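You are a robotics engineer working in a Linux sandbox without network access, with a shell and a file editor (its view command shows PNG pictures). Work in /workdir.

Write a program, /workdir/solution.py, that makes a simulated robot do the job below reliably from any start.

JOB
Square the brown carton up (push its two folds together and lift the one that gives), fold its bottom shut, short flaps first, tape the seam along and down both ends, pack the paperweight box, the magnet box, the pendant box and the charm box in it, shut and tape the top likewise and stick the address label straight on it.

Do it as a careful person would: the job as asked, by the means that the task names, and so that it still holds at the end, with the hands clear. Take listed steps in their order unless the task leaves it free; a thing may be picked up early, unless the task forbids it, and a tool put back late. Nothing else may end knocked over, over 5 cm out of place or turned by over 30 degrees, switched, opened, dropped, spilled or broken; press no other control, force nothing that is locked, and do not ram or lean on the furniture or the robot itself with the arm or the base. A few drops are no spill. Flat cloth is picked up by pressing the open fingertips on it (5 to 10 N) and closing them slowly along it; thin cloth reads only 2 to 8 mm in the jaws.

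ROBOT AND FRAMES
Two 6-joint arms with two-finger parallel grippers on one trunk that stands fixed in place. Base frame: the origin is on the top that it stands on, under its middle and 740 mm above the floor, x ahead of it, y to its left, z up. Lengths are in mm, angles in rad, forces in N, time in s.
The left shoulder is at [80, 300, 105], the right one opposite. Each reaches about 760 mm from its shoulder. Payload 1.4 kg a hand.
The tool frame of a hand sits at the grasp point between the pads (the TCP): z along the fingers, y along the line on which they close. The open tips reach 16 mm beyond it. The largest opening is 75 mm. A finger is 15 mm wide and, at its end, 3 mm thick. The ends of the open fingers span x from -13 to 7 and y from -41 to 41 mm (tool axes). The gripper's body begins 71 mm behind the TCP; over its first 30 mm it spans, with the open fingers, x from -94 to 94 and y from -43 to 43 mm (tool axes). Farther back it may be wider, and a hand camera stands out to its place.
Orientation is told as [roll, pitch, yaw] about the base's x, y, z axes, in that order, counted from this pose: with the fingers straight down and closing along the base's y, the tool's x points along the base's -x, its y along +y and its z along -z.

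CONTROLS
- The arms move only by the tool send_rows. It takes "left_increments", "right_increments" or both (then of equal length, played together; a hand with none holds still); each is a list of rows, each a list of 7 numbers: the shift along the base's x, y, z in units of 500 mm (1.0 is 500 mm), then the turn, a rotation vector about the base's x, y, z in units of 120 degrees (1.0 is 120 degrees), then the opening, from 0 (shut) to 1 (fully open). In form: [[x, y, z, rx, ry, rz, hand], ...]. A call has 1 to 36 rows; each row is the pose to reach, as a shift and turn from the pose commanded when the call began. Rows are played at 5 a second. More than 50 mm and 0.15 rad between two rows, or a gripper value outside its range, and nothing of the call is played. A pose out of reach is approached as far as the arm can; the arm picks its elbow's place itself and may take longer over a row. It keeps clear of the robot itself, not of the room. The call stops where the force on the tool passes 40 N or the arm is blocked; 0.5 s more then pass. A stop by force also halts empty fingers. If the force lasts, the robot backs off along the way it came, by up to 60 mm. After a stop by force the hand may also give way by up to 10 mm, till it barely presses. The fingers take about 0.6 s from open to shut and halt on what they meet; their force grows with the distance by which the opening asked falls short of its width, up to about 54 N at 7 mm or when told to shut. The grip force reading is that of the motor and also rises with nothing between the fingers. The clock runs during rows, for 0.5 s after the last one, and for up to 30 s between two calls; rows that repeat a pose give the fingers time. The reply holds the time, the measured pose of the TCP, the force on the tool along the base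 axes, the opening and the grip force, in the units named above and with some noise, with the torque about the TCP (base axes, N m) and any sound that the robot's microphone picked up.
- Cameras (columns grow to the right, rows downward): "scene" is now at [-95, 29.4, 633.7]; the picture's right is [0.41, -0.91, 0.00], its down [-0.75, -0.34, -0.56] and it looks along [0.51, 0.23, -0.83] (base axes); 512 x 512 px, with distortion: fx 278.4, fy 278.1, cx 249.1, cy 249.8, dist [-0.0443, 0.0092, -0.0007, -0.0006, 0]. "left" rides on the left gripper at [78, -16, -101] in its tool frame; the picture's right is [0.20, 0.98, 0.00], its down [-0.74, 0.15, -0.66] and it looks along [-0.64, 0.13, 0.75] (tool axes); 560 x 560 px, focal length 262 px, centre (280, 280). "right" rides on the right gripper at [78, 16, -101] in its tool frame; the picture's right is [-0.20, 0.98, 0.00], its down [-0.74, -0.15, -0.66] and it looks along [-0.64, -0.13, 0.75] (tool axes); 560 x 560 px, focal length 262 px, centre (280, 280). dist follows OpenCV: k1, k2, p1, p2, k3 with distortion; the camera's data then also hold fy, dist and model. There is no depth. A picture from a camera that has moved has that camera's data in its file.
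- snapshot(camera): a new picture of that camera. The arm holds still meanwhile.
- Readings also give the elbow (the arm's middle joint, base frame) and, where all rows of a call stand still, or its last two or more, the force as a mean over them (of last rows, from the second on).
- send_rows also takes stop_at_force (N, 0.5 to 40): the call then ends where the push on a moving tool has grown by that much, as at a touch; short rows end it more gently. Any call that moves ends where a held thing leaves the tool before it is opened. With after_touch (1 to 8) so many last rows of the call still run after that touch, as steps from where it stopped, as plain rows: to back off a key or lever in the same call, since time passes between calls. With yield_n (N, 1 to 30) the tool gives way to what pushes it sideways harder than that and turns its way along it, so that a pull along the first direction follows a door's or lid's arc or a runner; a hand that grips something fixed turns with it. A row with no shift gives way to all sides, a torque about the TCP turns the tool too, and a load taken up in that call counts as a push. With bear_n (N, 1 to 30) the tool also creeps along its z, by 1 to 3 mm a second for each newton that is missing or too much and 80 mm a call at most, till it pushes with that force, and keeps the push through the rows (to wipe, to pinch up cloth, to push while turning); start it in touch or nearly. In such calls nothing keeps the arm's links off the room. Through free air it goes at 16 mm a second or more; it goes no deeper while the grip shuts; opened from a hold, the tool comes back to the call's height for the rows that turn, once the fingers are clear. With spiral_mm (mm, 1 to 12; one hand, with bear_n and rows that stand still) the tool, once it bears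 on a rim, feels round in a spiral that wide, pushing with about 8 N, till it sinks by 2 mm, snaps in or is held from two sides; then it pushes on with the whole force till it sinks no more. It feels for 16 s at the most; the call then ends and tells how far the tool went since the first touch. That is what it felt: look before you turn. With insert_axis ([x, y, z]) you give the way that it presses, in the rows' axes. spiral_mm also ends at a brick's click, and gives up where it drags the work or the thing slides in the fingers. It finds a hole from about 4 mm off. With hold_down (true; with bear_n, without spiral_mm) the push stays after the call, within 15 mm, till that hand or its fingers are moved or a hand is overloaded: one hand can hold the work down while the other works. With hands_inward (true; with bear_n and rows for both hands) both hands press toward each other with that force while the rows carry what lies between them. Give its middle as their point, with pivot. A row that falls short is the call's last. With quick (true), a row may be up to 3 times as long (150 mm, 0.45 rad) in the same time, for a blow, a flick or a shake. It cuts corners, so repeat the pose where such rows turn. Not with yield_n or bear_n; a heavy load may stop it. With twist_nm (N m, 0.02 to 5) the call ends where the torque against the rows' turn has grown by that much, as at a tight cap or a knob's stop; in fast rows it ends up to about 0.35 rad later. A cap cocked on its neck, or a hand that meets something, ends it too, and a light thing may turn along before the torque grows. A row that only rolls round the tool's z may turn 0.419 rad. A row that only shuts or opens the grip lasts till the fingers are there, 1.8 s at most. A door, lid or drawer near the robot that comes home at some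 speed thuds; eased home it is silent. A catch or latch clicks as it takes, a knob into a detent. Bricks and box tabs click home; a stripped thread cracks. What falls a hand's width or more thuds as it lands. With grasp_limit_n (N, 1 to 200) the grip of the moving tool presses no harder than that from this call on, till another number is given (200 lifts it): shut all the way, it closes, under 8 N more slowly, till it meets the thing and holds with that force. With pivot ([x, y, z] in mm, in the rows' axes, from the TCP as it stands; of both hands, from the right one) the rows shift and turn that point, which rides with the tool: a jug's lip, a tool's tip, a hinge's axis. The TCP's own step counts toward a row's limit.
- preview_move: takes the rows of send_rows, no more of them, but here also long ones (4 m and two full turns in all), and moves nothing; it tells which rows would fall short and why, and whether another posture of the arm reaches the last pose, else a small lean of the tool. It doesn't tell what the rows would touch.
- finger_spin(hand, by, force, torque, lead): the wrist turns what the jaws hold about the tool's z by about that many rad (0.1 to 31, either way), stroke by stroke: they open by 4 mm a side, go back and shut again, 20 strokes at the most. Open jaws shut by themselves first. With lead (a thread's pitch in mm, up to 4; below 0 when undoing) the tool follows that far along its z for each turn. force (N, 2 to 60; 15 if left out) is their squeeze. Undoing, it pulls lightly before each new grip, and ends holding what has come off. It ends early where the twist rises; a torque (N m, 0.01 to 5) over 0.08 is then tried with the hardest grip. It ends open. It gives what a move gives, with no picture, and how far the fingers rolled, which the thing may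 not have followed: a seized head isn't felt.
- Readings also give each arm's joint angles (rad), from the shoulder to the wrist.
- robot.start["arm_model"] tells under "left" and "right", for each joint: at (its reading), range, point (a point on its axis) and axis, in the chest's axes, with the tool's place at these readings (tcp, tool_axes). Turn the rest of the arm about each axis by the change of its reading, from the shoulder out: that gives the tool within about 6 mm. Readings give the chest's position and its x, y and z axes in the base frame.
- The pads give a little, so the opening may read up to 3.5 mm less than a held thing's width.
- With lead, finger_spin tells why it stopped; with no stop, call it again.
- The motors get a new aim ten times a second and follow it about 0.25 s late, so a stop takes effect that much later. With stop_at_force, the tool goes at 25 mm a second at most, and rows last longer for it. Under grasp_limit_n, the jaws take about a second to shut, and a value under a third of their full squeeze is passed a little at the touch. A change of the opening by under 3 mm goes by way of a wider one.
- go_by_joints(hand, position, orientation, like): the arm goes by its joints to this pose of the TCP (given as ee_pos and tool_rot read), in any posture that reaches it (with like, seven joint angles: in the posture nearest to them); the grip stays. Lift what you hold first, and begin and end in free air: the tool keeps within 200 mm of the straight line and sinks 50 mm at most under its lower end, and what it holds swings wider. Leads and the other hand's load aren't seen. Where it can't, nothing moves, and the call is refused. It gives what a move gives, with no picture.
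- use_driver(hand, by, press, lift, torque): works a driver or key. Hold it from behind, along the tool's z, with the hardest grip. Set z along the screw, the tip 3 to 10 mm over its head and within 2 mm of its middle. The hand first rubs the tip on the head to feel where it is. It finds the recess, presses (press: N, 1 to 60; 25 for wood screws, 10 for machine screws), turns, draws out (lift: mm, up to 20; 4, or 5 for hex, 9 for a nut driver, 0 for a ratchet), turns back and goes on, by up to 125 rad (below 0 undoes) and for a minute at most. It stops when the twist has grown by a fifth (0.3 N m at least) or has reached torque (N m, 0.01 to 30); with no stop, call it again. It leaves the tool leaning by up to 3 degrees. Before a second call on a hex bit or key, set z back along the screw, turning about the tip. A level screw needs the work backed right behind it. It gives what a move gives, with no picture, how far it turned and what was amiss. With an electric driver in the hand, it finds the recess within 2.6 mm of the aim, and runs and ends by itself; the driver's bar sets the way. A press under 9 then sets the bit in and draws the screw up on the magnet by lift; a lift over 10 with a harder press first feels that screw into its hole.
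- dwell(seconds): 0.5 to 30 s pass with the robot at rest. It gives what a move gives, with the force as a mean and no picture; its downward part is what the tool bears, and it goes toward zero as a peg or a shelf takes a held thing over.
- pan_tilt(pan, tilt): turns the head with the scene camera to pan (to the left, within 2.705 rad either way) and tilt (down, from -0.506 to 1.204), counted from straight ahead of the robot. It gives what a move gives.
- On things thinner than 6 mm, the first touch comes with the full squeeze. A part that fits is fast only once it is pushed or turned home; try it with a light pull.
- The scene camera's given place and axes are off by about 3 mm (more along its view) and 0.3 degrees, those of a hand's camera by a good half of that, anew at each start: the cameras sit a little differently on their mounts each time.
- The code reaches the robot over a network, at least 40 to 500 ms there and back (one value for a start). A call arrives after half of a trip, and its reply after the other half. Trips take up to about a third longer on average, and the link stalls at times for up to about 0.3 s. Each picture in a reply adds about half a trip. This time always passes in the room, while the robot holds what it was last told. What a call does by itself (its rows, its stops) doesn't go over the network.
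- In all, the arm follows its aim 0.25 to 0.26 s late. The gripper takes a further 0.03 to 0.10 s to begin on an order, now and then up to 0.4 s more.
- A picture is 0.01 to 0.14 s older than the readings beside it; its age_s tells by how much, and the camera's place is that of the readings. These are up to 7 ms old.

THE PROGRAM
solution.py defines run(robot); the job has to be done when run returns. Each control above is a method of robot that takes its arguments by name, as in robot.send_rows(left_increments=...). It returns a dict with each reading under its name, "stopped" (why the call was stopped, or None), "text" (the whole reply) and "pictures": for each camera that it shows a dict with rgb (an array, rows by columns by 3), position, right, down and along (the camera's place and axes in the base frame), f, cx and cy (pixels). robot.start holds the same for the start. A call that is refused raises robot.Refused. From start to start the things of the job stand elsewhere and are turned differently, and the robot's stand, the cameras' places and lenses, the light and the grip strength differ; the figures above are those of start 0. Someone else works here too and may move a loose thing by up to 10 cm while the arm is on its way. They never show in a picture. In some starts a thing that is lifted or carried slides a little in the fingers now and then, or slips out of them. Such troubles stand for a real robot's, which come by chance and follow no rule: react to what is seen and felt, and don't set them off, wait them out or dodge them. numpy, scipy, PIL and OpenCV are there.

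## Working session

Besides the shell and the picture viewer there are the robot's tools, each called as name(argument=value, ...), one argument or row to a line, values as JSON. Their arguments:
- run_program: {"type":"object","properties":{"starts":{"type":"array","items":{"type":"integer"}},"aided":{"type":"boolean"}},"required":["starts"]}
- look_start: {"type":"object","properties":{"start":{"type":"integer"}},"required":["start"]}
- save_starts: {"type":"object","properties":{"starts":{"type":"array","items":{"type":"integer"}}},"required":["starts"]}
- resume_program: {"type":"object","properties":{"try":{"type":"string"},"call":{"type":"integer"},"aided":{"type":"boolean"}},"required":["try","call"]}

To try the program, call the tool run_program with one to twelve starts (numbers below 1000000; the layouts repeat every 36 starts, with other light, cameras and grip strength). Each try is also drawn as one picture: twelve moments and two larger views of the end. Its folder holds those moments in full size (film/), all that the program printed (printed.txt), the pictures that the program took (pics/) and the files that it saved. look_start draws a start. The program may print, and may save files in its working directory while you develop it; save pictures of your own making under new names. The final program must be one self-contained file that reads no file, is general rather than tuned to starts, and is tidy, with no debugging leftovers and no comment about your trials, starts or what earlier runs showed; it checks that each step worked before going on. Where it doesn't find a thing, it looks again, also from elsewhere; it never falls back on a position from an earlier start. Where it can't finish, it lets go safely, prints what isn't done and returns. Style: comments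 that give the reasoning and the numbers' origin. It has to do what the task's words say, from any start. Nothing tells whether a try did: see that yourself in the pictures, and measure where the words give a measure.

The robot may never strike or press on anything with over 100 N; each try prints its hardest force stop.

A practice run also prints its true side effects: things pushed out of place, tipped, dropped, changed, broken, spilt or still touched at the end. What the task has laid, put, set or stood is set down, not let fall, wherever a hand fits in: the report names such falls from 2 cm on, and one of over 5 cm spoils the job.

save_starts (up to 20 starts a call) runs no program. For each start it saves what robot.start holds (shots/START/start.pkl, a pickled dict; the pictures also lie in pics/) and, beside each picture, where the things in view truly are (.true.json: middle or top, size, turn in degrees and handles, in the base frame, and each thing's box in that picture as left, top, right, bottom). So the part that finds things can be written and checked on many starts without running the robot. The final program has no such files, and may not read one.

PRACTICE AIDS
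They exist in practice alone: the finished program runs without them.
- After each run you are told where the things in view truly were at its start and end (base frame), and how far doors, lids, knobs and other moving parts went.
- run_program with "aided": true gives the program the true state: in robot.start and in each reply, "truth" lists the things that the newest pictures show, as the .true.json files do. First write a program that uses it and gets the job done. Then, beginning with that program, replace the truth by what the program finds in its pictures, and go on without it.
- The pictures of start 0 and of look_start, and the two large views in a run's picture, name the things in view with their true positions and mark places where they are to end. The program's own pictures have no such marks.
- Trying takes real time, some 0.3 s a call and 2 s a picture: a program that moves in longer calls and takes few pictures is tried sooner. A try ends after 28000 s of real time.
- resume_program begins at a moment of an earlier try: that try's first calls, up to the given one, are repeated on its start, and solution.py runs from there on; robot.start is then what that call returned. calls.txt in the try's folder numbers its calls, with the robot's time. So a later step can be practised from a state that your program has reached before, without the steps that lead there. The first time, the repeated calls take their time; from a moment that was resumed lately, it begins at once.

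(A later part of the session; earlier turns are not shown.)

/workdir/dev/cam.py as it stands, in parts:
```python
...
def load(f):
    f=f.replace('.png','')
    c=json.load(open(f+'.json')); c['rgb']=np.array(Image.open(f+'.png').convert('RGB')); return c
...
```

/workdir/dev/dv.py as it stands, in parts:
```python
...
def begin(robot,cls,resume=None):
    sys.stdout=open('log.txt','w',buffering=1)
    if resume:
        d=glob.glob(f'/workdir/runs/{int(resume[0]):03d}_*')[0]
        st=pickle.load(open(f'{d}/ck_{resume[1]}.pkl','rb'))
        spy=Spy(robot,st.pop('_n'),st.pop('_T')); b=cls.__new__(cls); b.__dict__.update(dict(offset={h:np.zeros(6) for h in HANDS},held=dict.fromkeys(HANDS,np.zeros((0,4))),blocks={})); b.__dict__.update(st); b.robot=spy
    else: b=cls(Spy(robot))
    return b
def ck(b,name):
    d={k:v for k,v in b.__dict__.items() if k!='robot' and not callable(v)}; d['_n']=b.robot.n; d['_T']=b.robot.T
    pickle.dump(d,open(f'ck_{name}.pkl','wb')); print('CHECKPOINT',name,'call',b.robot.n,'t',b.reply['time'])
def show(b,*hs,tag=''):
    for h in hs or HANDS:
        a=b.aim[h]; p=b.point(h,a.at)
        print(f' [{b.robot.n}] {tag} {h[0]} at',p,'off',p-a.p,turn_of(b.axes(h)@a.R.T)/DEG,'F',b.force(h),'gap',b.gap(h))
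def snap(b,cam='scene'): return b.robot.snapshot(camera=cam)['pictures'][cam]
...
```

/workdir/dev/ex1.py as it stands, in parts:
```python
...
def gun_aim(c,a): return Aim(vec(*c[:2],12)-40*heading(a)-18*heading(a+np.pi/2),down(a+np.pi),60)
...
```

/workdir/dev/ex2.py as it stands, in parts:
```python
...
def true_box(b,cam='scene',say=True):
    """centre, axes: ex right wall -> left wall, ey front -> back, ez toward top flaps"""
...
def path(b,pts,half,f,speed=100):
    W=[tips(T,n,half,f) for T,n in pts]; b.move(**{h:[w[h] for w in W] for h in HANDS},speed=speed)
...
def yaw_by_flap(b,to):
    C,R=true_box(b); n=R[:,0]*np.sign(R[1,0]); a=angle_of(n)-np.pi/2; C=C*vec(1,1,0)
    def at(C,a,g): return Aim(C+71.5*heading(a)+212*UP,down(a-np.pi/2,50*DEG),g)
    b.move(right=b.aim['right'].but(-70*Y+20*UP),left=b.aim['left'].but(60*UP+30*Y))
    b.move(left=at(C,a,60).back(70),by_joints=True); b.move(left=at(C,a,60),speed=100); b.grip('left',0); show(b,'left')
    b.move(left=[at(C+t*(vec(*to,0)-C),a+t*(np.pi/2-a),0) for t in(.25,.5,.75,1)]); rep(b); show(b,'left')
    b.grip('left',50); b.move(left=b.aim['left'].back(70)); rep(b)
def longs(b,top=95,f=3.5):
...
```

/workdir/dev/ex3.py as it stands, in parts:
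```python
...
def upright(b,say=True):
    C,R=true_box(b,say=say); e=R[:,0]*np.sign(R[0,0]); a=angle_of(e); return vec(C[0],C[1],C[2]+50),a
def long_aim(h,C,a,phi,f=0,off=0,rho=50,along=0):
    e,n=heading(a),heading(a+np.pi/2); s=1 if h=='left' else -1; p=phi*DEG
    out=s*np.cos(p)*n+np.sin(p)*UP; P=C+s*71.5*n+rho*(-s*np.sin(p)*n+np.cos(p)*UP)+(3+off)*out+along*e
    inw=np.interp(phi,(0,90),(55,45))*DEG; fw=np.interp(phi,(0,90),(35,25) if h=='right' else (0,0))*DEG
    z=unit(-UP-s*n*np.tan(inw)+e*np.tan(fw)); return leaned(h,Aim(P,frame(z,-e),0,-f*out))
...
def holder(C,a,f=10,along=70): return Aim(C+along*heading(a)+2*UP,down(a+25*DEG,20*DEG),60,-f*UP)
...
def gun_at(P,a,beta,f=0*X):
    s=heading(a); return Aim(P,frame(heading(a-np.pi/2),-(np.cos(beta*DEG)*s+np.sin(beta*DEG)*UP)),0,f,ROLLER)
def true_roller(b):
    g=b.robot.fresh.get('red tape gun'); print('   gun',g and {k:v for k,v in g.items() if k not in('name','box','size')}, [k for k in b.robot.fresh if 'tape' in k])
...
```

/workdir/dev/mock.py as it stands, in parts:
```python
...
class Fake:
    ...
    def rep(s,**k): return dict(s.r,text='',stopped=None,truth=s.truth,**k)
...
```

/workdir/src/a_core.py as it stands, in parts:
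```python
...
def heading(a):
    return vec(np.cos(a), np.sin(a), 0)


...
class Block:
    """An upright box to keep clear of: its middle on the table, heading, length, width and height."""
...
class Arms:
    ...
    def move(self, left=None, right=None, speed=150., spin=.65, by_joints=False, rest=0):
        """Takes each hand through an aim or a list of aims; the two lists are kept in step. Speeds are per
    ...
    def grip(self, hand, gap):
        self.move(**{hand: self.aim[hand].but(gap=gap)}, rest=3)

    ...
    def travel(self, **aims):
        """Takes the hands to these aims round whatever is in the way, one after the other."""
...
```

```bash
cd /workdir; cat dev/dv.py; cat dev/ex1.py; cat dev/ex2.py
```

```text
"""dev harness: loads src/*.py into this namespace; checkpoints, truth"""
import glob,pickle,sys,os,time,traceback
for _f in sorted(glob.glob('/workdir/src/[a-z]_*.py')): exec(compile(open(_f).read(),_f,'exec'),globals())
np.set_printoptions(precision=1,suppress=True,linewidth=220)
class Spy:
    def __init__(s,robot,n=0,T=None):
        s._r=robot; s.start=robot.start; s.Refused=robot.Refused; s.n=n; s.T=T or {}; s.fresh={}; s.note(robot.start)
    def note(s,r):
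        if r.get('pictures') or r is s.start:
            s.fresh={t['name'].replace('brown carton ',''):t for t in r.get('truth',[]) or []}; s.T.update(s.fresh)
    def __getattr__(s,name):
        def f(**kw):
            r=getattr(s._r,name)(**kw); s.n+=1; s.note(r)
            ex=[l for l in r['text'].split('\n') if l and not l.startswith(('time','left_','right_','chest','head pan','left joints','right joints','stops so')) and 'changed by as much' not in l and name!='snapshot']
            if ex: print('  >>',s.n,' | '.join(ex)[:300])
            return r
        return f
def begin(robot,cls,resume=None):
    sys.stdout=open('log.txt','w',buffering=1)
    if resume:
        d=glob.glob(f'/workdir/runs/{int(resume[0]):03d}_*')[0]
        st=pickle.load(open(f'{d}/ck_{resume[1]}.pkl','rb'))
        spy=Spy(robot,st.pop('_n'),st.pop('_T')); b=cls.__new__(cls); b.__dict__.update(dict(offset={h:np.zeros(6) for h in HANDS},held=dict.fromkeys(HANDS,np.zeros((0,4))),blocks={})); b.__dict__.update(st); b.robot=spy
    else: b=cls(Spy(robot))
    return b
def ck(b,name):
    d={k:v for k,v in b.__dict__.items() if k!='robot' and not callable(v)}; d['_n']=b.robot.n; d['_T']=b.robot.T
    pickle.dump(d,open(f'ck_{name}.pkl','wb')); print('CHECKPOINT',name,'call',b.robot.n,'t',b.reply['time'])
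def show(b,*hs,tag=''):
    for h in hs or HANDS:
        a=b.aim[h]; p=b.point(h,a.at)
        print(f' [{b.robot.n}] {tag} {h[0]} at',p,'off',p-a.p,turn_of(b.axes(h)@a.R.T)/DEG,'F',b.force(h),'gap',b.gap(h))
def snap(b,cam='scene'): return b.robot.snapshot(camera=cam)['pictures'][cam]
def angles(b,tag='',cam='scene'):
    snap(b,cam); T=b.robot.fresh
    c=T.get('brown carton',{})
    print('   ANG',tag,' '.join(''.join(x[0] for x in k.split()[:2])+f"={t['now']:.0f}" for k,t in sorted(T.items()) if 'now' in t),'| front',c.get('centre'),c.get('yaw'),c.get('tilt'),'inside',T.get('inside',{}).get('top'),T.get('inside',{}).get('yaw'))
def tr(b,*names,cam='scene'):
    if cam: snap(b,cam)
    for k,t in b.robot.fresh.items():
        if any(n in k for n in names): print('   ',k,{a:v for a,v in t.items() if a not in('name','box','size','moves','shut_open')})
def guard(f):
    def g(robot):
        try: f(robot)
        except Exception: traceback.print_exc(file=sys.stdout)
    return g
from dv import *
def flat(b):
    t=b.robot.fresh.get('brown carton') or b.robot.fresh['inside']; a=t['yaw']*DEG; u=heading(a); w=heading(a-np.pi/2)
    return vec(*t['top'][:2],0)-45.5*w if 'top' in t else vec(*t['centre'][:2],0),a,u,w
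PARK={'left':Aim([230,470,200],down(.8,.6)),'right':Aim([230,-470,200],down(-.8,.6))}
def gun_aim(c,a): return Aim(vec(*c[:2],12)-40*heading(a)-18*heading(a+np.pi/2),down(a+np.pi),60)
def park_gun(b):
    g=b.robot.T['red tape gun']; A=gun_aim(g['centre'],g['yaw']*DEG); B=gun_aim([230,480],np.pi)
    b.move(left=A.but(90*UP),by_joints=True); b.move(left=A,speed=100); b.grip('left',0)
    b.load['left']=(4.5,vec(45,0,0))
    b.move(left=[A.but(110*UP,gap=0),A.but(110*UP+130*X,gap=0),B.but(110*UP+110*X,gap=0),B.but(110*UP,gap=0)]); b.move(left=B.but(gap=0),speed=80)
    b.load['left']=None; b.grip('left',60); b.move(left=B.but(110*UP))
def drag(b,c1,a1):
    c,a,u,w=flat(b)
    def pose(c,a,z,f):
        u=heading(a); m=c+70*u
        return {h:Aim(m+s*100*u+z*UP,down(a-np.pi/2,.25,bearing(h,m)),70,-f*UP) for h,s in zip(HANDS,(1,-1))}
    b.move(**pose(c,a,80,0),by_joints=True); b.move(**pose(c,a,10,0),speed=100); b.move(**pose(c,a,10,5)); show(b)
    goal=pose(c1,a1,10,5); b.move(**goal,speed=80)
    for _ in range(2): b.move(**{h:b.aim[h].but((goal[h].p-b.point(h))*vec(1,1,0)) for h in HANDS},speed=80)
    show(b); b.move(**{h:goal[h].but(p=b.point(h),push=0*X) for h in HANDS}); b.move(**pose(c1,a1,70,0))
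def pop(b,gap=7,lean=45):
    c,a,u,w=flat(b); A,B=c-100*u,c+240*u
    dirs={'left':a+np.pi+15*DEG,'right':a-25*DEG}; inw={'left':-u,'right':u}
    R={h:down(dirs[h]+(np.pi/2 if h=='left' else -np.pi/2),(lean if h=='left' else 42)*DEG,dirs[h]) for h in HANDS}
    aim={'left':Aim(B+14*u+4*UP,R['left'],gap),'right':Aim(A-14*u+2*UP,R['right'],0)}
    b.move(**{h:aim[h].but(50*UP) for h in HANDS},by_joints=True)
    b.move(**{h:aim[h].but(push=-2*UP) for h in HANDS},speed=80); show(b)
    for h in HANDS: aim[h].p[2]=b.point(h)[2]
    for h in HANDS: aim[h].p=b.point(h)
    r=aim['right']; b.move(left=aim['left'].but(push=-2*UP),right=r.but(7*UP)); show(b,'right')
    b.move(right=r.but(10*u+4*UP),speed=40); show(b,'right')
    dz=r.p[2]+2-b.point('right')[2]
    b.move(right=r.but(50*u+(4+dz)*UP),speed=50); show(b)
    b.move(right=r.but(p=vec(*b.point('right')[:2],r.p[2]),push=2*u-3*UP)); show(b); angles(b)
    P={h:b.point(h) for h in HANDS}; d0=norm(P['left']-P['right']); print('d0',d0)
    def at(t,f,lift=0):
        t=t*DEG; pb=P['left']+140*((np.cos(t)-1)*u+np.sin(t)*UP)+lift*UP; d=unit(pb-P['right'])
        return dict(left=aim['left'].but(p=pb,push=-f*d),right=aim['right'].but(p=P['right'],push=f*d-1*UP))
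    def theta(): return np.arccos(np.clip(((340-d0+norm(b.point('left')-b.point('right')))**2-200**2-140**2)/56000,-1,1))/DEG
    b.move(**at(0,10)); 
    for f in (12,16,20,24):
        b.move(**at(0,f,25),speed=100); print(f,'theta',theta()); show(b); angles(b)
        if theta()>25: break
    for t,f in ((30,14),(50,10),(70,8),(90,6)):
        b.move(**at(t,f,4),speed=100); print(t,'theta',theta()); show(b); angles(b)
    b.P=P
def overbend(b,top=137):
    u=heading(92*DEG); L=b.aim['left']; hinge=vec(286,-163,2)+100*u; hinge[0]=b.point('left')[0]
    def at(t,gap,f,lean,inn=0):
        d=np.cos(t*DEG)*u+np.sin(t*DEG)*UP; dirn=angle_of(-u)+15*DEG
        R=down(dirn+np.pi/2,lean*DEG,dirn)
        return Aim(hinge+142*d+inn*R[:,2],R,gap,f)
    b.move(left=at(100,30,-5*UP-2*u,40,10),speed=60); show(b); angles(b)
    r=b.aim['right']; b.move(right=[r.but(-30*u+8*UP,push=0*X),r.but(-130*u+60*UP,push=0*X)],speed=150); show(b); angles(b)
    for t in (112,124,top):
        b.move(left=at(t,30,-4*UP-1.5*u,40-(t-100)*.4,7),speed=60); show(b,'left'); angles(b)
    b.move(left=[at(115,30,0*X,30,0),at(95,30,0*X,30,-20)],speed=60); show(b,'left'); angles(b)
    b.move(left=b.aim['left'].but(80*u+20*UP)); angles(b)
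    b.call('dwell',seconds=10); angles(b)
from ex1 import *
from geo import *
def true_box(b,cam='scene',say=True):
    """centre, axes: ex right wall -> left wall, ey front -> back, ez toward top flaps"""
    snap(b,cam); T=b.robot.fresh; M=[];P=[]
    th=[T[k]['now'] if k!='back wall' else 180-T[k]['now'] for k in('left wall','right wall','back wall') if k in T][0]*DEG
    s=71.5*vec(-np.cos(th),np.sin(th),0)
    PARTS={'brown carton':('centre',-s),'back wall':('centre',s),'left wall':('centre',101.5*X),'right wall':('centre',-101.5*X)}
    for e,z in(('top',UP),('bottom',-UP)):
        PARTS.update({f'front {e} flap':('pivot',-s+50*z),f'back {e} flap':('pivot',s+50*z),f'left {e} flap':('pivot',101.5*X+47*z),f'right {e} flap':('pivot',-101.5*X+47*z)})
    for k,(key,m) in PARTS.items():
        if k in T: M.append(m); P.append(T[k][key])
    M=np.array(M,float);P=np.array(P,float)
    R=Rotation.align_vectors(P-P.mean(0),M-M.mean(0))[0].as_matrix(); C=P.mean(0)-R@M.mean(0)
    if say: print('   BOX',C.round(),'ex',np.round(R[:,0]*100),'ez',np.round(R[:,2]*100),'th',round(th/DEG),' '.join(''.join(x[0] for x in k.split()[:2])+f"={t['now']:.0f}" for k,t in sorted(T.items()) if 'flap' in k and abs(t['now'])>2))
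    return C,R
SQ={'left':down(-10*DEG,50*DEG,-70*DEG),'right':down(0,60*DEG,60*DEG)}
def tips(T,n,half,f,R=SQ): return {h:Aim(T+s*half*n,R[h],0,-s*f*n) for h,s in zip(HANDS,(1,-1))}
def take(b,T,n,half,f=5):
    b.move(**{h:a.but(90*UP) for h,a in tips(T,n,half+30,0).items()},by_joints=True,speed=220)
    b.move(**tips(T,n,half+15,0)); b.move(**tips(T,n,half,2),speed=60)
    half=(b.point('left')-b.point('right'))@n/2
    b.move(**tips(T,n,half,f)); show(b); print('half',half); return half
def path(b,pts,half,f,speed=100):
    W=[tips(T,n,half,f) for T,n in pts]; b.move(**{h:[w[h] for w in W] for h in HANDS},speed=speed)
def let_go(b,T,n,half):
    b.move(**tips(T,n,half+30,0),speed=80)
def rep(b):
    C,R=true_box(b); print('    tips in box',*[((b.point(h)-C)@R).round() for h in HANDS],'F',*[b.force(h) for h in HANDS])
def rollA(b,f=6,bias=18):
    C,R=true_box(b); n=unit(R[:,0]*np.sign(R[1,0])*207+bias*UP); T=C-36*R[:,2]-28*UP
    half=take(b,T,n,104,f); rep(b)
    def N(rho): return unit(207*Y+bias*(turn(-rho*DEG*Y)@UP))
    path(b,[(vec(350,-120,T[2]+3),N(0))],half,f); rep(b)
    for x,z,rho in((350,100,22),(340,140,48),(325,160,80),(315,166,90)):
        path(b,[(vec(x,-120,z),N(rho))],half,f); rep(b)
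    path(b,[(vec(315,-120,152),N(90))],half,f,60); rep(b)
    let_go(b,vec(315,-120,156),N(90),half); true_box(b)
def slide(b,to,z=135,f=4):
    C,R=true_box(b); n=R[:,0]*np.sign(R[1,0]); T=vec(C[0],C[1],z)+35*heading(angle_of(n)-np.pi/2); to=(to[0]+35,to[1])
    b.move(**tips(T,n,125,0)); b.move(**tips(T,n,104,2),speed=60); half=(b.point('left')-b.point('right'))@n/2
    b.move(**tips(T,n,half,f)); path(b,[(vec(*to,z),Y)],half,f); rep(b); let_go(b,vec(*to,z),Y,half)
def shorts(b,top=115,hold=10,zh=47):
    C,R=true_box(b); n=R[:,0]*np.sign(R[1,0]); a=angle_of(n)-np.pi/2
    def at(phi,f=0,off=0,rho=48):
        W={}; p=phi*DEG
        for h,s in zip(HANDS,(1,-1)):
            out=s*np.cos(p)*n+np.sin(p)*UP; P=C+s*101.5*n+zh*UP+rho*(-s*np.sin(p)*n+np.cos(p)*UP)+(3+off)*out-(np.interp(phi,(0,90),(10,28)))*heading(a)
            inw=np.interp(phi,(0,90,135),(50,18,-3))*DEG; fw=np.interp(phi,(0,60,90,135),(35,20,8,0) if h=='right' else (0,0,0,0))*DEG
            z=unit(-UP-s*n*np.tan(inw)+heading(a)*np.tan(fw)); W[h]=leaned(h,Aim(P,frame(z,-heading(a)),0,-f*out))
        return W
    def go(*ws,**k): b.move(**{h:[w[h] for w in ws] for h in HANDS},**k)
    go(at(0,0,22),by_joints=True); go(at(0,0),at(20,2),at(45,2.5),speed=70); rep(b)
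    go(at(70,2.5),at(90,2.5),speed=70); rep(b); show(b)
    go(at(top,2.5),speed=70); rep(b); show(b)
    b.call('dwell',seconds=hold); rep(b)
    go(at(100),at(85),at(60),speed=60); rep(b); go(at(30,0,30)); rep(b)
def leaned(h,a,want=.12):
    """lean the tool outward till the wrist pitch is in range"""
    for d in range(0,70,2):
        R=turn(-d*DEG*heading(bearing(h,a.p)+np.pi/2))@a.R; q,m=joints_for(h,a.p-R@a.at,R)
        if HIGH[3]-q[3]>want and q[2]>.35: break
    return a.but(R=R)
def yaw_by_flap(b,to):
    C,R=true_box(b); n=R[:,0]*np.sign(R[1,0]); a=angle_of(n)-np.pi/2; C=C*vec(1,1,0)
    def at(C,a,g): return Aim(C+71.5*heading(a)+212*UP,down(a-np.pi/2,50*DEG),g)
    b.move(right=b.aim['right'].but(-70*Y+20*UP),left=b.aim['left'].but(60*UP+30*Y))
    b.move(left=at(C,a,60).back(70),by_joints=True); b.move(left=at(C,a,60),speed=100); b.grip('left',0); show(b,'left')
    b.move(left=[at(C+t*(vec(*to,0)-C),a+t*(np.pi/2-a),0) for t in(.25,.5,.75,1)]); rep(b); show(b,'left')
    b.grip('left',50); b.move(left=b.aim['left'].back(70)); rep(b)
def longs(b,top=95,f=3.5):
    C,R=true_box(b); n=R[:,1]*np.sign(R[1,1]); a=angle_of(n)-np.pi/2
    def at(phi,f=0,off=0,rho=48):
        W={}; p=phi*DEG
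        for h,s in zip(HANDS,(1,-1)):
            out=s*np.cos(p)*n+np.sin(p)*UP; P=C+s*71.5*n+50*UP+rho*(-s*np.sin(p)*n+np.cos(p)*UP)+(3+off)*out
            inw=np.interp(phi,(0,90),(55,40))*DEG; fw=np.interp(phi,(0,90),(35,20) if h=='right' else (0,0))*DEG
            z=unit(-UP-s*n*np.tan(inw)+heading(a)*np.tan(fw)); W[h]=leaned(h,Aim(P,frame(z,-heading(a)),0,-f*out))
        return W
    def go(*ws,**k): b.move(**{h:[w[h] for w in ws] for h in HANDS},**k)
    go(at(0,0,25),by_joints=True); go(at(0,0),at(15,f),speed=70); rep(b); go(at(40,f),speed=70); rep(b)
    go(at(70,f),at(top,f),speed=70); rep(b); show(b)
    go(at(85),at(60),speed=60); rep(b); go(at(30,0,30)); rep(b)
```

```bash
cd /workdir; cat dev/ex3.py; cat solution.py; cat dev/log; cat dev/mock.py; cat dev/lastpics.py
```

```text
from ex2 import *
def upright(b,say=True):
    C,R=true_box(b,say=say); e=R[:,0]*np.sign(R[0,0]); a=angle_of(e); return vec(C[0],C[1],C[2]+50),a
def long_aim(h,C,a,phi,f=0,off=0,rho=50,along=0):
    e,n=heading(a),heading(a+np.pi/2); s=1 if h=='left' else -1; p=phi*DEG
    out=s*np.cos(p)*n+np.sin(p)*UP; P=C+s*71.5*n+rho*(-s*np.sin(p)*n+np.cos(p)*UP)+(3+off)*out+along*e
    inw=np.interp(phi,(0,90),(55,45))*DEG; fw=np.interp(phi,(0,90),(35,25) if h=='right' else (0,0))*DEG
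    z=unit(-UP-s*n*np.tan(inw)+e*np.tan(fw)); return leaned(h,Aim(P,frame(z,-e),0,-f*out))
def longs2(b):
    C,a=upright(b); e,n=heading(a),heading(a+np.pi/2)
    H=Aim(C+54*e+11*n-20*UP,down(a+184*DEG,36.5*DEG,a-15*DEG),0,-3*UP)
    L=lambda *x,**k:long_aim('right',C,a,*x,**k)
    b.move(left=b.aim['left'].but(40*UP+40*Y),right=b.aim['right'].but(-20*Y))
    b.move(left=H.but(125*UP,push=0*X),right=L(0,0,25),by_joints=True); b.move(left=H,speed=80); rep(b); show(b)
    b.move(right=[L(0),L(20,1.5),L(38,2)],speed=70); rep(b)
    b.move(left=[H.but(40*UP+10*n,push=0*X),H.but(130*UP+10*n,push=0*X)],right=[L(45,2),L(60,2.5)],speed=100); rep(b)
    b.move(right=[L(75,3),L(92,4)],speed=70); rep(b)
    M=lambda *x,**k:long_aim('left',C,a,*x,**k)
    b.move(left=M(0,0,35).but(50*UP),by_joints=True); b.move(left=M(0,0,25)); rep(b)
    b.move(left=[M(0),M(20,1.5),M(45,2),M(70,3),M(92,4)],speed=70); rep(b); show(b)
    b.move(left=[M(80),M(50,0,10),M(40,0,50)],right=[L(80),L(50,0,10),L(40,0,50)]); rep(b)
def holder(C,a,f=10,along=70): return Aim(C+along*heading(a)+2*UP,down(a+25*DEG,20*DEG),60,-f*UP)
def take_gun(b):
    g=b.robot.T['red tape gun']; A=gun_aim(g['centre'],g['yaw']*DEG)
    b.move(left=A.but(140*UP),by_joints=True,speed=200); snap(b); g=b.robot.T['red tape gun']; A=gun_aim(g['centre'],g['yaw']*DEG)
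    b.move(left=A.but(60*UP)); b.move(left=A,speed=100); b.grip('left',0); show(b,'left')
    b.load['left']=(4.5,vec(45,0,0)); b.move(left=A.but(130*UP,gap=0))
ROLLER=vec(181,32,-2)
def gun_at(P,a,beta,f=0*X):
    s=heading(a); return Aim(P,frame(heading(a-np.pi/2),-(np.cos(beta*DEG)*s+np.sin(beta*DEG)*UP)),0,f,ROLLER)
def true_roller(b):
    g=b.robot.fresh.get('red tape gun'); print('   gun',g and {k:v for k,v in g.items() if k not in('name','box','size')}, [k for k in b.robot.fresh if 'tape' in k])
OFF13={'left':vec(-.5,.8,0,-2.5,-.1,-1.7)*DEG,'right':vec(-.9,.4,.8,-1.8,0,-1.4)*DEG}
def cal13(b):
    for h in HANDS: b.set_offset(h,OFF13[h])
    b.blocks.update(feeder=Block((254,299),121*DEG,120,180,78),goods=Block((186,-572),-132*DEG,200,200,50),gun=Block((229,491),0,310,125,60))
def longs2(b):
    C,a=upright(b); e,n=heading(a),heading(a+np.pi/2); b.blocks['carton']=Block(C,a,207,147,C[2]+70)
    H=Aim(C+54*e+11*n-20*UP,down(a+184*DEG,36.5*DEG,a-15*DEG),0,-3*UP)
    L=lambda *x,**k:long_aim('right',C,a,*x,**k)
    b.travel(left=H.but(115*UP,push=0*X),right=L(0,0,25)); b.move(left=H,speed=80); rep(b); show(b); snap(b,'right')
    C,a=upright(b,False)
    b.move(right=[L(0),L(20,1.5)],speed=70); rep(b); show(b)
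    b.move(right=[L(38,2)],speed=70); rep(b); show(b); snap(b,'right'); ck(b,'half')
    C,a=upright(b,False)
    b.move(left=[H.but(40*UP+10*n,push=0*X),H.but(130*UP+10*n,push=0*X)],right=[L(45,2),L(60,2.5)],speed=100); rep(b)
    b.move(right=[L(75,3),L(92,4)],speed=70); rep(b); C,a=upright(b,False)
    M=lambda *x,**k:long_aim('left',C,a,*x,**k)
    b.travel(left=M(0,0,25)); rep(b)
    b.move(left=[M(0),M(20,1.5),M(45,2),M(70,3),M(92,4)],speed=70); rep(b); show(b)
    b.move(left=[M(80),M(50,0,10),M(40,0,50)],right=[L(80),L(50,0,10),L(40,0,50)]); rep(b)
def overfold(b,tops=(135,150,165,178)):
    C,R=true_box(b); n=R[:,0]*np.sign(R[1,0]); a=angle_of(n)-np.pi/2
    def at(phi,f=0,off=0):
        W={}; p=phi*DEG; rho=np.interp(phi,(0,90,150),(55,50,45))
        for h,s in zip(HANDS,(1,-1)):
            out=s*np.cos(p)*n+np.sin(p)*UP; P=C+s*101.5*n+47*UP+rho*(-s*np.sin(p)*n+np.cos(p)*UP)+(4+off)*out-(np.interp(phi,(0,90),(10,22)))*heading(a)
            inw=np.interp(phi,(0,90,135,170),(50,18,0,-10))*DEG; fw=np.interp(phi,(0,60,90,135),(35,20,8,0) if h=='right' else (0,0,0,0))*DEG
            z=unit(-UP-s*n*np.tan(inw)+heading(a)*np.tan(fw)); W[h]=Aim(P,frame(z,-heading(a)),0,-f*out)
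        return W
    def go(*ws,**k): b.move(**{h:[w[h] for w in ws] for h in HANDS},**k)
    b.move(**at(0,0,22),by_joints=True); go(at(0,0),at(20,2),at(45,2.5),at(70,2.5),at(90,2.5),at(115,2.5),speed=70); rep(b)
    for t in tops:
        go(at(t,3),speed=70); rep(b); show(b); go(at(t-25),at(100),at(70),speed=70); true_box(b); go(at(100),at(t-15,2),speed=70)
    go(at(120),at(100),at(70),at(30,0,30)); rep(b)
import sys; sys.path.insert(0,'/workdir/dev')
from ex3 import *
@guard
def run(robot):
    b=begin(robot,Arms,(34,'placed')); cal13(b)
    overfold(b); ck(b,'shorts')
#!/bin/bash
d=$(ls -d /workdir/runs/* | tail -1); echo $d $(date +%H:%M); cat $d/log.txt | cut -c1-${1:-200}
"""dry run of solution.py with a perfectly tracking robot and frozen truth: catches reach/syntax errors"""
import sys,os,re; sys.path.insert(0,'/workdir/dev')
import dv; from dv import *
src=open('/workdir/solution.py').read()
class Fake:
    class Refused(Exception): pass
    def __init__(s):
        m=re.search(r"begin\(robot,\w+,\((\d+),'(\w+)'\)",src)
        st=pickle.load(open(glob.glob(f'/workdir/runs/{int(m[1]):03d}_*/ck_{m[2]}.pkl')[0],'rb'))
        s.r=dict(st['reply']); s.truth=list(st['_T'].values()); s.pose={h:chain(h,st['sent'][h]-st.get('offset',dict(left=0,right=0))[h])[:2] for h in HANDS}; s.start=s.rep()
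    def rep(s,**k): return dict(s.r,text='',stopped=None,truth=s.truth,**k)
    def set(s,h,p,R): s.pose[h]=p,R; s.r[h+'_ee_pos']=list(p); s.r[h+'_tool_rot']=Rotation.from_matrix(R@POINTING_DOWN).as_euler('xyz')
    def send_rows(s,**k):
        for h in HANDS:
            if h+'_increments' in k:
                r=np.array(k[h+'_increments'][-1]); p,R=s.pose[h]; s.set(h,p+500*r[:3],turn(r[3:6]*120*DEG)@R); s.r[h+'_gripper_width']=75*r[6]; n=len(k[h+'_increments'])
        s.r['time']+=n/5+.8; return s.rep()
    def snapshot(s,camera): return s.rep(pictures={camera:None})
    def __getattr__(s,n): return lambda **k:s.rep()
if len(sys.argv)>1:
    import ex2; D=eval('dict('+sys.argv[1]+')')
    def tb(b,**k):
        v=D.get(sys._getframe(1).f_code.co_name,list(D.values())[0]); return vec(*v[:3]),frame(-UP if v[2]>100 else UP,heading(v[3]*DEG))
    for m in list(sys.modules.values()):
        if getattr(m,'true_box',None): m.true_box=tb
os.makedirs('/tmp/mock',exist_ok=True); os.chdir('/tmp/mock'); g={}; exec(compile(src,'solution.py','exec'),g); g['run'](Fake())
sys.stdout=sys.__stdout__; t=open('log.txt').read(); i=t.find('Traceback'); print('MOCK',t[i:][-700:] if i>=0 else 'ok '+t[-150:])
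import sys,glob,os
sys.path.insert(0,'/workdir/dev')
from mont import mont
# usage: lastpics.py run# sel [kw]; sel: python slice or list over non-start pictures, optional cam=
a=sys.argv[1:]; d=sorted(glob.glob('/workdir/runs/*'))[-1] if a[0]=='-' else glob.glob(f'/workdir/runs/{int(a[0]):03d}_*')[0]
kw={k:v for k,v in (x.split('=') for x in a[2:])}; cam=kw.pop('cam','')
f=[x for x in sorted(glob.glob(d+f'/pics/*{cam}.png')) if not os.path.basename(x).startswith('000')]
sel=eval('f['+a[1]+']') if ':' in a[1] else [f[int(i)] for i in a[1].split(',')]
mont(sel,**{k:(v if k=='out' else eval(v)) for k,v in kw.items()}); print(len(f),[os.path.basename(x) for x in sel])
```

```bash
cd /workdir; cat > solution.py <<'E'
import sys; sys.path.insert(0,'/workdir/dev')
from ex3 import *
@guard
def run(robot):
    b=begin(robot,Arms,(43,'shorts'))
    yaw_by_flap(b,(300,-100)); ck(b,'yawed')
    longs(b,top=97,f=4); ck(b,'longs')
E
python3 dev/mock.py "yaw_by_flap=(316,-96,122,90),longs=(300,-100,122,0),rep=(300,-100,122,0)"
```

```text
MOCK ok  1.7 -0.3]
    tips in box [  -0.  -76. -108.] [  -0.   76. -108.] F [ 6.  -3.1  3.7] [-0.5  1.7 -0.3]
CHECKPOINT longs call 124 t 172.99999999999994
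```

resume_program(
  try="043_start13",
  call=111,
  aided=true,
)

```text
start 13: the program ran to its end; ended at 177 s after 22 calls; force stops 0; side effects: order carton back is still touched; order carton front bottom is still touched; picture: runs/044_start13/film.png
truly, at the start (base frame, mm): brown carton middle [247.0, -187.0, 2.0], turned 98.0 degrees; paperweight box middle [182.0, -502.0, 28.0], turned -129.0 degrees; brown carton inside top [292.0, -181.0, 74.0], turned 98.0 degrees; magnet box middle [115.0, -576.0, 28.0], turned -137.0 degrees; pendant box middle [257.0, -568.0, 28.0], turned -134.0 degrees; charm box middle [190.0, -643.0, 28.0], turned -126.0 degrees; address label middle [277.0, 312.0, 75.0], turned 121.0 degrees; brown carton left bottom flap middle [333.0, -205.0, 8.0], turned to 0.0 degrees (shut 90.0, open 0.0); label feeder middle [254.0, 299.0, 38.0], turned 121.0 degrees; brown carton front bottom flap middle [333.0, -175.0, 2.0], turned to 0.0 degrees (shut 90.0, open 0.0); brown carton left wall middle [252.0, -217.0, 8.0], turned to 2.0 degrees (shut 90.0, open 0.0); brown carton left top flap middle [170.0, -229.0, 8.0], turned to 0.0 degrees (shut 90.0, open 0.0); brown carton front top flap middle [162.0, -199.0, 2.0], turned to 0.0 degrees (shut 90.0, open 0.0); red tape gun middle [208.0, 115.0, 29.0], turned -175.0 degrees; brown carton back bottom flap middle [313.0, -37.0, 11.0], turned to 0.0 degrees (shut 90.0, open 0.0); brown carton back wall middle [228.0, -49.0, 11.0], turned to 178.0 degrees (shut 90.0, open 0.0)
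truly, at the end (base frame, mm): brown carton middle [329.0, -48.0, 147.0], turned 176.0 degrees; paperweight box middle [182.0, -502.0, 28.0], turned -129.0 degrees; brown carton inside top [339.0, -81.0, 224.0], turned 176.0 degrees; pendant box middle [257.0, -568.0, 28.0], turned -134.0 degrees; charm box middle [190.0, -643.0, 28.0], turned -126.0 degrees; address label middle [277.0, 312.0, 75.0], turned 121.0 degrees; brown carton back wall middle [327.0, -164.0, 231.0], turned to 92.8 degrees (shut 90.0, open 0.0); brown carton front bottom flap middle [343.0, 5.0, 213.0], turned to -7.1 degrees (shut 90.0, open 0.0); brown carton back top flap middle [313.0, -214.0, 162.0], turned to 1.5 degrees (shut 90.0, open 0.0); brown carton right bottom flap middle [271.0, -75.0, 239.0], turned to 86.6 degrees (shut 90.0, open 0.0); brown carton back bottom flap middle [341.0, -115.0, 301.0], turned to -1.2 degrees (shut 90.0, open 0.0); brown carton right wall middle [228.0, -99.0, 204.0], turned to 87.2 degrees (shut 90.0, open 0.0); brown carton right top flap middle [214.0, -147.0, 138.0], turned to 0.1 degrees (shut 90.0, open 0.0); brown carton left bottom flap middle [402.0, -81.0, 219.0], turned to 84.0 degrees (shut 90.0, open 0.0); brown carton left wall middle [429.0, -114.0, 174.0], turned to 87.2 degrees (shut 90.0, open 0.0); brown carton front top flap middle [316.0, -102.0, 81.0], turned to 8.5 degrees (shut 90.0, open 0.0)
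truly, parts that move: brown carton left bottom flap turns from 90 (shut) to 0 (open) degrees: 0 at the start, 0 to 154.8 on the way, 84 at the end; brown carton front bottom flap turns from 90 (shut) to 0 (open) degrees: 0 at the start, -7.1 to 33 on the way, -7.1 at the end; brown carton left wall turns from 90 (shut) to 0 (open) degrees: 2 at the start, 2 to 89.5 on the way, 87.2 at the end; brown carton left top flap turns from 90 (shut) to 0 (open) degrees: 0 at the start, 0 to 1 on the way, 1 at the end; brown carton front top flap turns from 90 (shut) to 0 (open) degrees: 0 at the start, -1.9 to 8.5 on the way, 8.5 at the end; brown carton back bottom flap turns from 90 (shut) to 0 (open) degrees: 0 at the start, -1.5 to 0 on the way, -1.2 at the end; brown carton back wall turns from 90 (shut) to 0 (open) degrees: 178 at the start, 90.5 to 178 on the way, 92.8 at the end; brown carton right wall turns from 90 (shut) to 0 (open) degrees: 87 at the start, 86.2 to 89.5 on the way, 87.2 at the end
```

```bash
cd /workdir; dev/log 220
```

```text
/workdir/runs/044_start13 22:32
   BOX [316. -96. 122.] ex [  -3. -100.   -0.] ez [   0.    0. -100.] th 87 lb=84 rb=87
 [116]  l at [388.8 -97.4 216.9] off [0.8 0.9 4.9] [-0.5 -0.5 -0.1] F [-5.8  5.2  0.7] gap 2.6
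   BOX [302. -93. 124.] ex [100.   0.   3.] ez [   3.   -0. -100.] th 87 lb=84 rb=87
    tips in box [  4. -70. -97.] [   4.  177. -123.] F [ 1.1  5.7 -0.9] [ 0.8  0.6 -0.6]
 [118]  l at [303.3 -23.1 221.1] off [3.3 5.4 9.1] [-0.4 -1.4 -0. ] F [ 1.1  5.7 -0.9] gap 2.6
   BOX [304. -92. 122.] ex [100.   1.   0.] ez [   0.    0. -100.] th 87 lb=84 rb=87
    tips in box [ -58.  -61. -128.] [  -1.  177. -126.] F [ 0.7  0.9 -2.4] [-0.2  0.8 -1.9]
CHECKPOINT yawed call 121 t 163.8
   BOX [304. -92. 122.] ex [100.   1.   0.] ez [   0.    0. -100.] th 87 lb=84 rb=87
   BOX [ 334. -104.  169.] ex [ 99.  -4. -16.] ez [-15. -64. -76.] th 87 fb=-2 lb=84 rb=87
    tips in box [-39. -69. -69.] [-20.  75.  12.] F [-2.2 10.8 -4.5] [ 0.3 -9.5  2.7]
   BOX [333. -99. 151.] ex [ 98.  -2. -19.] ez [-15. -72. -68.] th 88 fb=12 lb=84 rb=87
    tips in box [-41. -63. -68.] [-20.  75.  12.] F [-5.4 15.8 -7.2] [ -1.6 -12.5   0.1]
   BOX [340. -88. 117.] ex [ 98.   0. -18.] ez [-10. -82. -57.] th 90 fb=33 lb=85 rb=87
    tips in box [-43. -57. -64.] [-19.  73.  14.] F [-2.9 13.  -4. ] [ 0.6 -9.5  8. ]
 [129]  l at [295.8  -3.4 115.1] off [ -8.1  65.6 -53.7] [17.8  3.5  2.4] F [-2.9 13.  -4. ] gap 2.7
 [129]  r at [ 331.6 -141.8  171.8] off [ 27.5 -25.8   3. ] [-5.3 -6.9 -4.2] F [ 0.6 -9.5  8. ] gap 0.1
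   BOX [338. -96. 141.] ex [ 98.   1. -22.] ez [-12. -82. -56.] th 89 fb=28 lb=85 rb=87
    tips in box [-42. -58. -65.] [-19.  74.  12.] F [ 3.4  6.5 -3.1] [ 3.1 -9.3  5.6]
   BOX [ 328. -106.  189.] ex [ 99.  -7. -15.] ez [-16. -58. -80.] th 87 fb=-7 lb=84 rb=87
    tips in box [-37. -74. -70.] [-19.  75.  12.] F [2.6 1.1 0.2] [ 2.1 -3.   3. ]
CHECKPOINT longs call 133 t 176.5
```

```bash
cd /workdir; cat >> dev/ex3.py <<'E'
def longs(b,top=95,f=3.5):
    C,a=upright(b); b.blocks['carton']=Block(C,a,207,147,C[2]+70)
    def at(*x,**k): return {h:long_aim(h,C,a,*x,**k) for h in HANDS}
    def go(*ws,**k): b.move(**{h:[w[h] for w in ws] for h in HANDS},**k)
    b.move(left=b.aim['left'].but(40*UP)); b.travel(**at(0,0,30)); rep(b)
    go(at(0,0),at(15,f*.6),speed=70); rep(b); go(at(40,f*.8),speed=70); rep(b)
    go(at(70,f),at(top,f),speed=70); rep(b); show(b); ck(b,'pressed')
    go(at(85),at(60),speed=60); rep(b); go(at(30,0,30)); rep(b)
E
cat > solution.py <<'E'
import sys; sys.path.insert(0,'/workdir/dev')
from ex3 import *
@guard
def run(robot):
    b=begin(robot,Arms,(44,'yawed'))
    longs(b,top=97,f=4); ck(b,'longs')
E
python3 dev/mock.py "upright=(304,-92,122,0),rep=(300,-100,122,0)"
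```

```text
MOCK ok  0.8 -1.9]
    tips in box [   4.  -83. -110.] [   4.   67. -110.] F [ 0.7  0.9 -2.4] [-0.2  0.8 -1.9]
CHECKPOINT longs call 129 t 177.20000000000002
```

resume_program(
  try="044_start13",
  call=121,
  aided=true,
)

```text
start 13: the program ran to its end; ended at 180 s after 15 calls; force stops 0; side effects: none; picture: runs/045_start13/film.png
truly, at the start (base frame, mm): brown carton middle [247.0, -187.0, 2.0], turned 98.0 degrees; paperweight box middle [182.0, -502.0, 28.0], turned -129.0 degrees; brown carton inside top [292.0, -181.0, 74.0], turned 98.0 degrees; magnet box middle [115.0, -576.0, 28.0], turned -137.0 degrees; pendant box middle [257.0, -568.0, 28.0], turned -134.0 degrees; charm box middle [190.0, -643.0, 28.0], turned -126.0 degrees; address label middle [277.0, 312.0, 75.0], turned 121.0 degrees; brown carton left bottom flap middle [333.0, -205.0, 8.0], turned to 0.0 degrees (shut 90.0, open 0.0); label feeder middle [254.0, 299.0, 38.0], turned 121.0 degrees; brown carton front bottom flap middle [333.0, -175.0, 2.0], turned to 0.0 degrees (shut 90.0, open 0.0); brown carton left wall middle [252.0, -217.0, 8.0], turned to 2.0 degrees (shut 90.0, open 0.0); brown carton left top flap middle [170.0, -229.0, 8.0], turned to 0.0 degrees (shut 90.0, open 0.0); brown carton front top flap middle [162.0, -199.0, 2.0], turned to 0.0 degrees (shut 90.0, open 0.0); red tape gun middle [208.0, 115.0, 29.0], turned -175.0 degrees; brown carton back bottom flap middle [313.0, -37.0, 11.0], turned to 0.0 degrees (shut 90.0, open 0.0); brown carton back wall middle [228.0, -49.0, 11.0], turned to 178.0 degrees (shut 90.0, open 0.0)
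truly, at the end (base frame, mm): brown carton middle [309.0, -17.0, 122.0], turned 179.0 degrees; paperweight box middle [182.0, -502.0, 28.0], turned -129.0 degrees; brown carton inside top [309.0, -89.0, 166.0], turned 179.0 degrees; pendant box middle [257.0, -568.0, 28.0], turned -134.0 degrees; charm box middle [190.0, -643.0, 28.0], turned -126.0 degrees; address label middle [277.0, 312.0, 75.0], turned 121.0 degrees; brown carton front bottom flap middle [309.0, -40.0, 200.0], turned to 39.2 degrees (shut 90.0, open 0.0); brown carton back bottom flap middle [303.0, -138.0, 200.0], turned to 39.5 degrees (shut 90.0, open 0.0); brown carton right bottom flap middle [240.0, -89.0, 170.0], turned to 87.9 degrees (shut 90.0, open 0.0); brown carton back wall middle [303.0, -161.0, 122.0], turned to 92.0 degrees (shut 90.0, open 0.0); brown carton left bottom flap middle [372.0, -88.0, 170.0], turned to 87.9 degrees (shut 90.0, open 0.0); brown carton right wall middle [204.0, -88.0, 122.0], turned to 88.0 degrees (shut 90.0, open 0.0); brown carton left wall middle [408.0, -90.0, 122.0], turned to 88.0 degrees (shut 90.0, open 0.0); brown carton front top flap middle [309.0, -17.0, 35.0], turned to -0.4 degrees (shut 90.0, open 0.0); brown carton back top flap middle [303.0, -159.0, 35.0], turned to 1.8 degrees (shut 90.0, open 0.0); brown carton right top flap middle [204.0, -87.0, 39.0], turned to 0.1 degrees (shut 90.0, open 0.0)
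truly, parts that move: brown carton left bottom flap turns from 90 (shut) to 0 (open) degrees: 0 at the start, 0 to 89 on the way, 87.9 at the end; brown carton front bottom flap turns from 90 (shut) to 0 (open) degrees: 0 at the start, -1.4 to 77.7 on the way, 39.2 at the end; brown carton left wall turns from 90 (shut) to 0 (open) degrees: 2 at the start, 2 to 89.1 on the way, 88 at the end; brown carton left top flap turns from 90 (shut) to 0 (open) degrees: 0 at the start, 0 to 1 on the way, 1 at the end; brown carton front top flap turns from 90 (shut) to 0 (open) degrees: 0 at the start, -1.9 to 0.7 on the way, -0.4 at the end; brown carton back bottom flap turns from 90 (shut) to 0 (open) degrees: 0 at the start, -1.4 to 78.1 on the way, 39.5 at the end; brown carton back wall turns from 90 (shut) to 0 (open) degrees: 178 at the start, 91 to 178 on the way, 92 at the end; brown carton right bottom flap turns from 90 (shut) to 0 (open) degrees: 87.4 at the start, 87.3 to 89 on the way, 87.9 at the end
```

```bash
cd /workdir; dev/log 220
```

```text
/workdir/runs/045_start13 22:34
   BOX [304. -92. 122.] ex [100.   1.   0.] ez [   0.    0. -100.] th 87 lb=84 rb=87
   BOX [304. -92. 122.] ex [100.   1.   0.] ez [   0.    0. -100.] th 87 lb=84 rb=87
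    tips in box [  -1. -106. -102.] [  2. 108. -99.] F [-0.1  0.1 -0.1] [-0.1 -1.7  1.6]
   BOX [304. -87. 122.] ex [100.  -1.  -0.] ez [  -0.    0. -100.] th 88 bb=11 fb=10 lb=84 rb=87
    tips in box [ -5. -60. -99.] [   2.   69. -101.] F [-3.5  6.9 -2.2] [-0.9 -1.6  1.4]
   BOX [305. -87. 121.] ex [100.  -1.  -0.] ez [  -0.    0. -100.] th 89 bb=30 fb=28 lb=85 rb=87
    tips in box [ -7. -44. -94.] [  3.  50. -95.] F [-2.   7.7  3.8] [ 1.8 -6.3  4.4]
   BOX [305. -88. 121.] ex [100.  -1.  -0.] ez [  -0.   -0. -100.] th 89 bb=78 fb=78 lb=89 rb=89
    tips in box [ -7. -17. -59.] [  4.  24. -58.] F [ 1.8 -0.2  7.4] [3.2 0.1 6.5]
 [132]  l at [298.3 -70.5 180.3] off [-5.6  0.5 11.7] [-1.2  0.8 -0.9] F [ 1.8 -0.2  7.4] gap 0.2
 [132]  r at [ 308.4 -111.4  179.4] off [ 4.2  2.6 10.9] [ 1.7 -2.   0.3] F [3.2 0.1 6.5] gap 0.1
CHECKPOINT pressed call 132 t 175.8
   BOX [306. -89. 122.] ex [100.  -1.   0.] ez [  -0.   -0. -100.] th 88 bb=56 fb=58 lb=88 rb=88
    tips in box [ -4. -25. -76.] [  3.  32. -79.] F [-1.2  0.4  0.6] [-0.7 -0.2 -0.4]
   BOX [306. -89. 122.] ex [100.  -1.  -0.] ez [  -0.    0. -100.] th 88 bb=40 fb=39 lb=88 rb=88
    tips in box [   1.  -69. -108.] [  -2.   78. -107.] F [ 3.  -2.6  0.5] [-1.7  2.5 -2.5]
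CHECKPOINT longs call 136 t 179.2
```

```bash
cd /workdir; cat > dev/ex4.py <<'E'
from ex3 import *
GUN_BALLS=np.array([(77,-26.5,0,56),(181,32,-2,27),(165,5,0,28),(140,-10,0,35),(-30,0,0,16),(-65,0,0,16),(-100,0,0,16)],float)
def press_more(b):
    C,a=upright(b)
    def at(*x,**k): return {h:long_aim(h,C,a,*x,**k) for h in HANDS}
    def go(*ws,**k): b.move(**{h:[w[h] for w in ws] for h in HANDS},**k)
    for f in (6,9): go(at(95,f,rho=52),speed=70); rep(b); show(b)
    go(at(85),at(60),speed=60); go(at(30,0,30)); rep(b)
def hold(b,f=12):
    C,a=upright(b); b.blocks['carton']=Block(C,a,207,147,C[2]+50); H=holder(C,a,f)
    b.move(left=b.aim['left'].but(40*UP+50*Y)); b.travel(right=H.but(75*UP,push=0*X)); b.move(right=H,speed=60); rep(b); show(b,'right'); snap(b,'right')
def take_gun(b):
    g=b.robot.T['red tape gun']; A=gun_aim(g['centre'],g['yaw']*DEG)
    b.travel(left=A.but(130*UP)); snap(b,'left'); g=b.robot.T['red tape gun']; A=gun_aim(g['centre'],g['yaw']*DEG); b.gun_home=A
    b.move(left=A.but(60*UP)); b.move(left=A,speed=100); b.grip('left',0); show(b,'left')
    b.load['left']=(4.5,vec(45,0,0)); b.move(left=A.but(130*UP,gap=0)); b.held['left']=GUN_BALLS; b.blocks.pop('gun')
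E
cat > solution.py <<'E'
import sys; sys.path.insert(0,'/workdir/dev')
from ex4 import *
@guard
def run(robot):
    b=begin(robot,Arms,(45,'pressed'))
    press_more(b); hold(b); take_gun(b)
    C,a=upright(b); e=heading(a)
    b.travel(left=gun_at(C-140*e-55*UP,a,100)); true_box(b); true_roller(b); show(b); snap(b,'left'); snap(b,'right'); ck(b,'gun')
E
python3 dev/mock.py "upright=(304,-92,122,0),rep=(300,-100,122,0)"
```

```text
MOCK ok .0
 [148]  r at [ 357.  -102.6  142.3] off [-17.  -10.6 -31.7] [-4.7  7.3  0.1] F [3.2 0.1 6.5] gap 60.0
CHECKPOINT gun call 150 t 213.39999999999995
```

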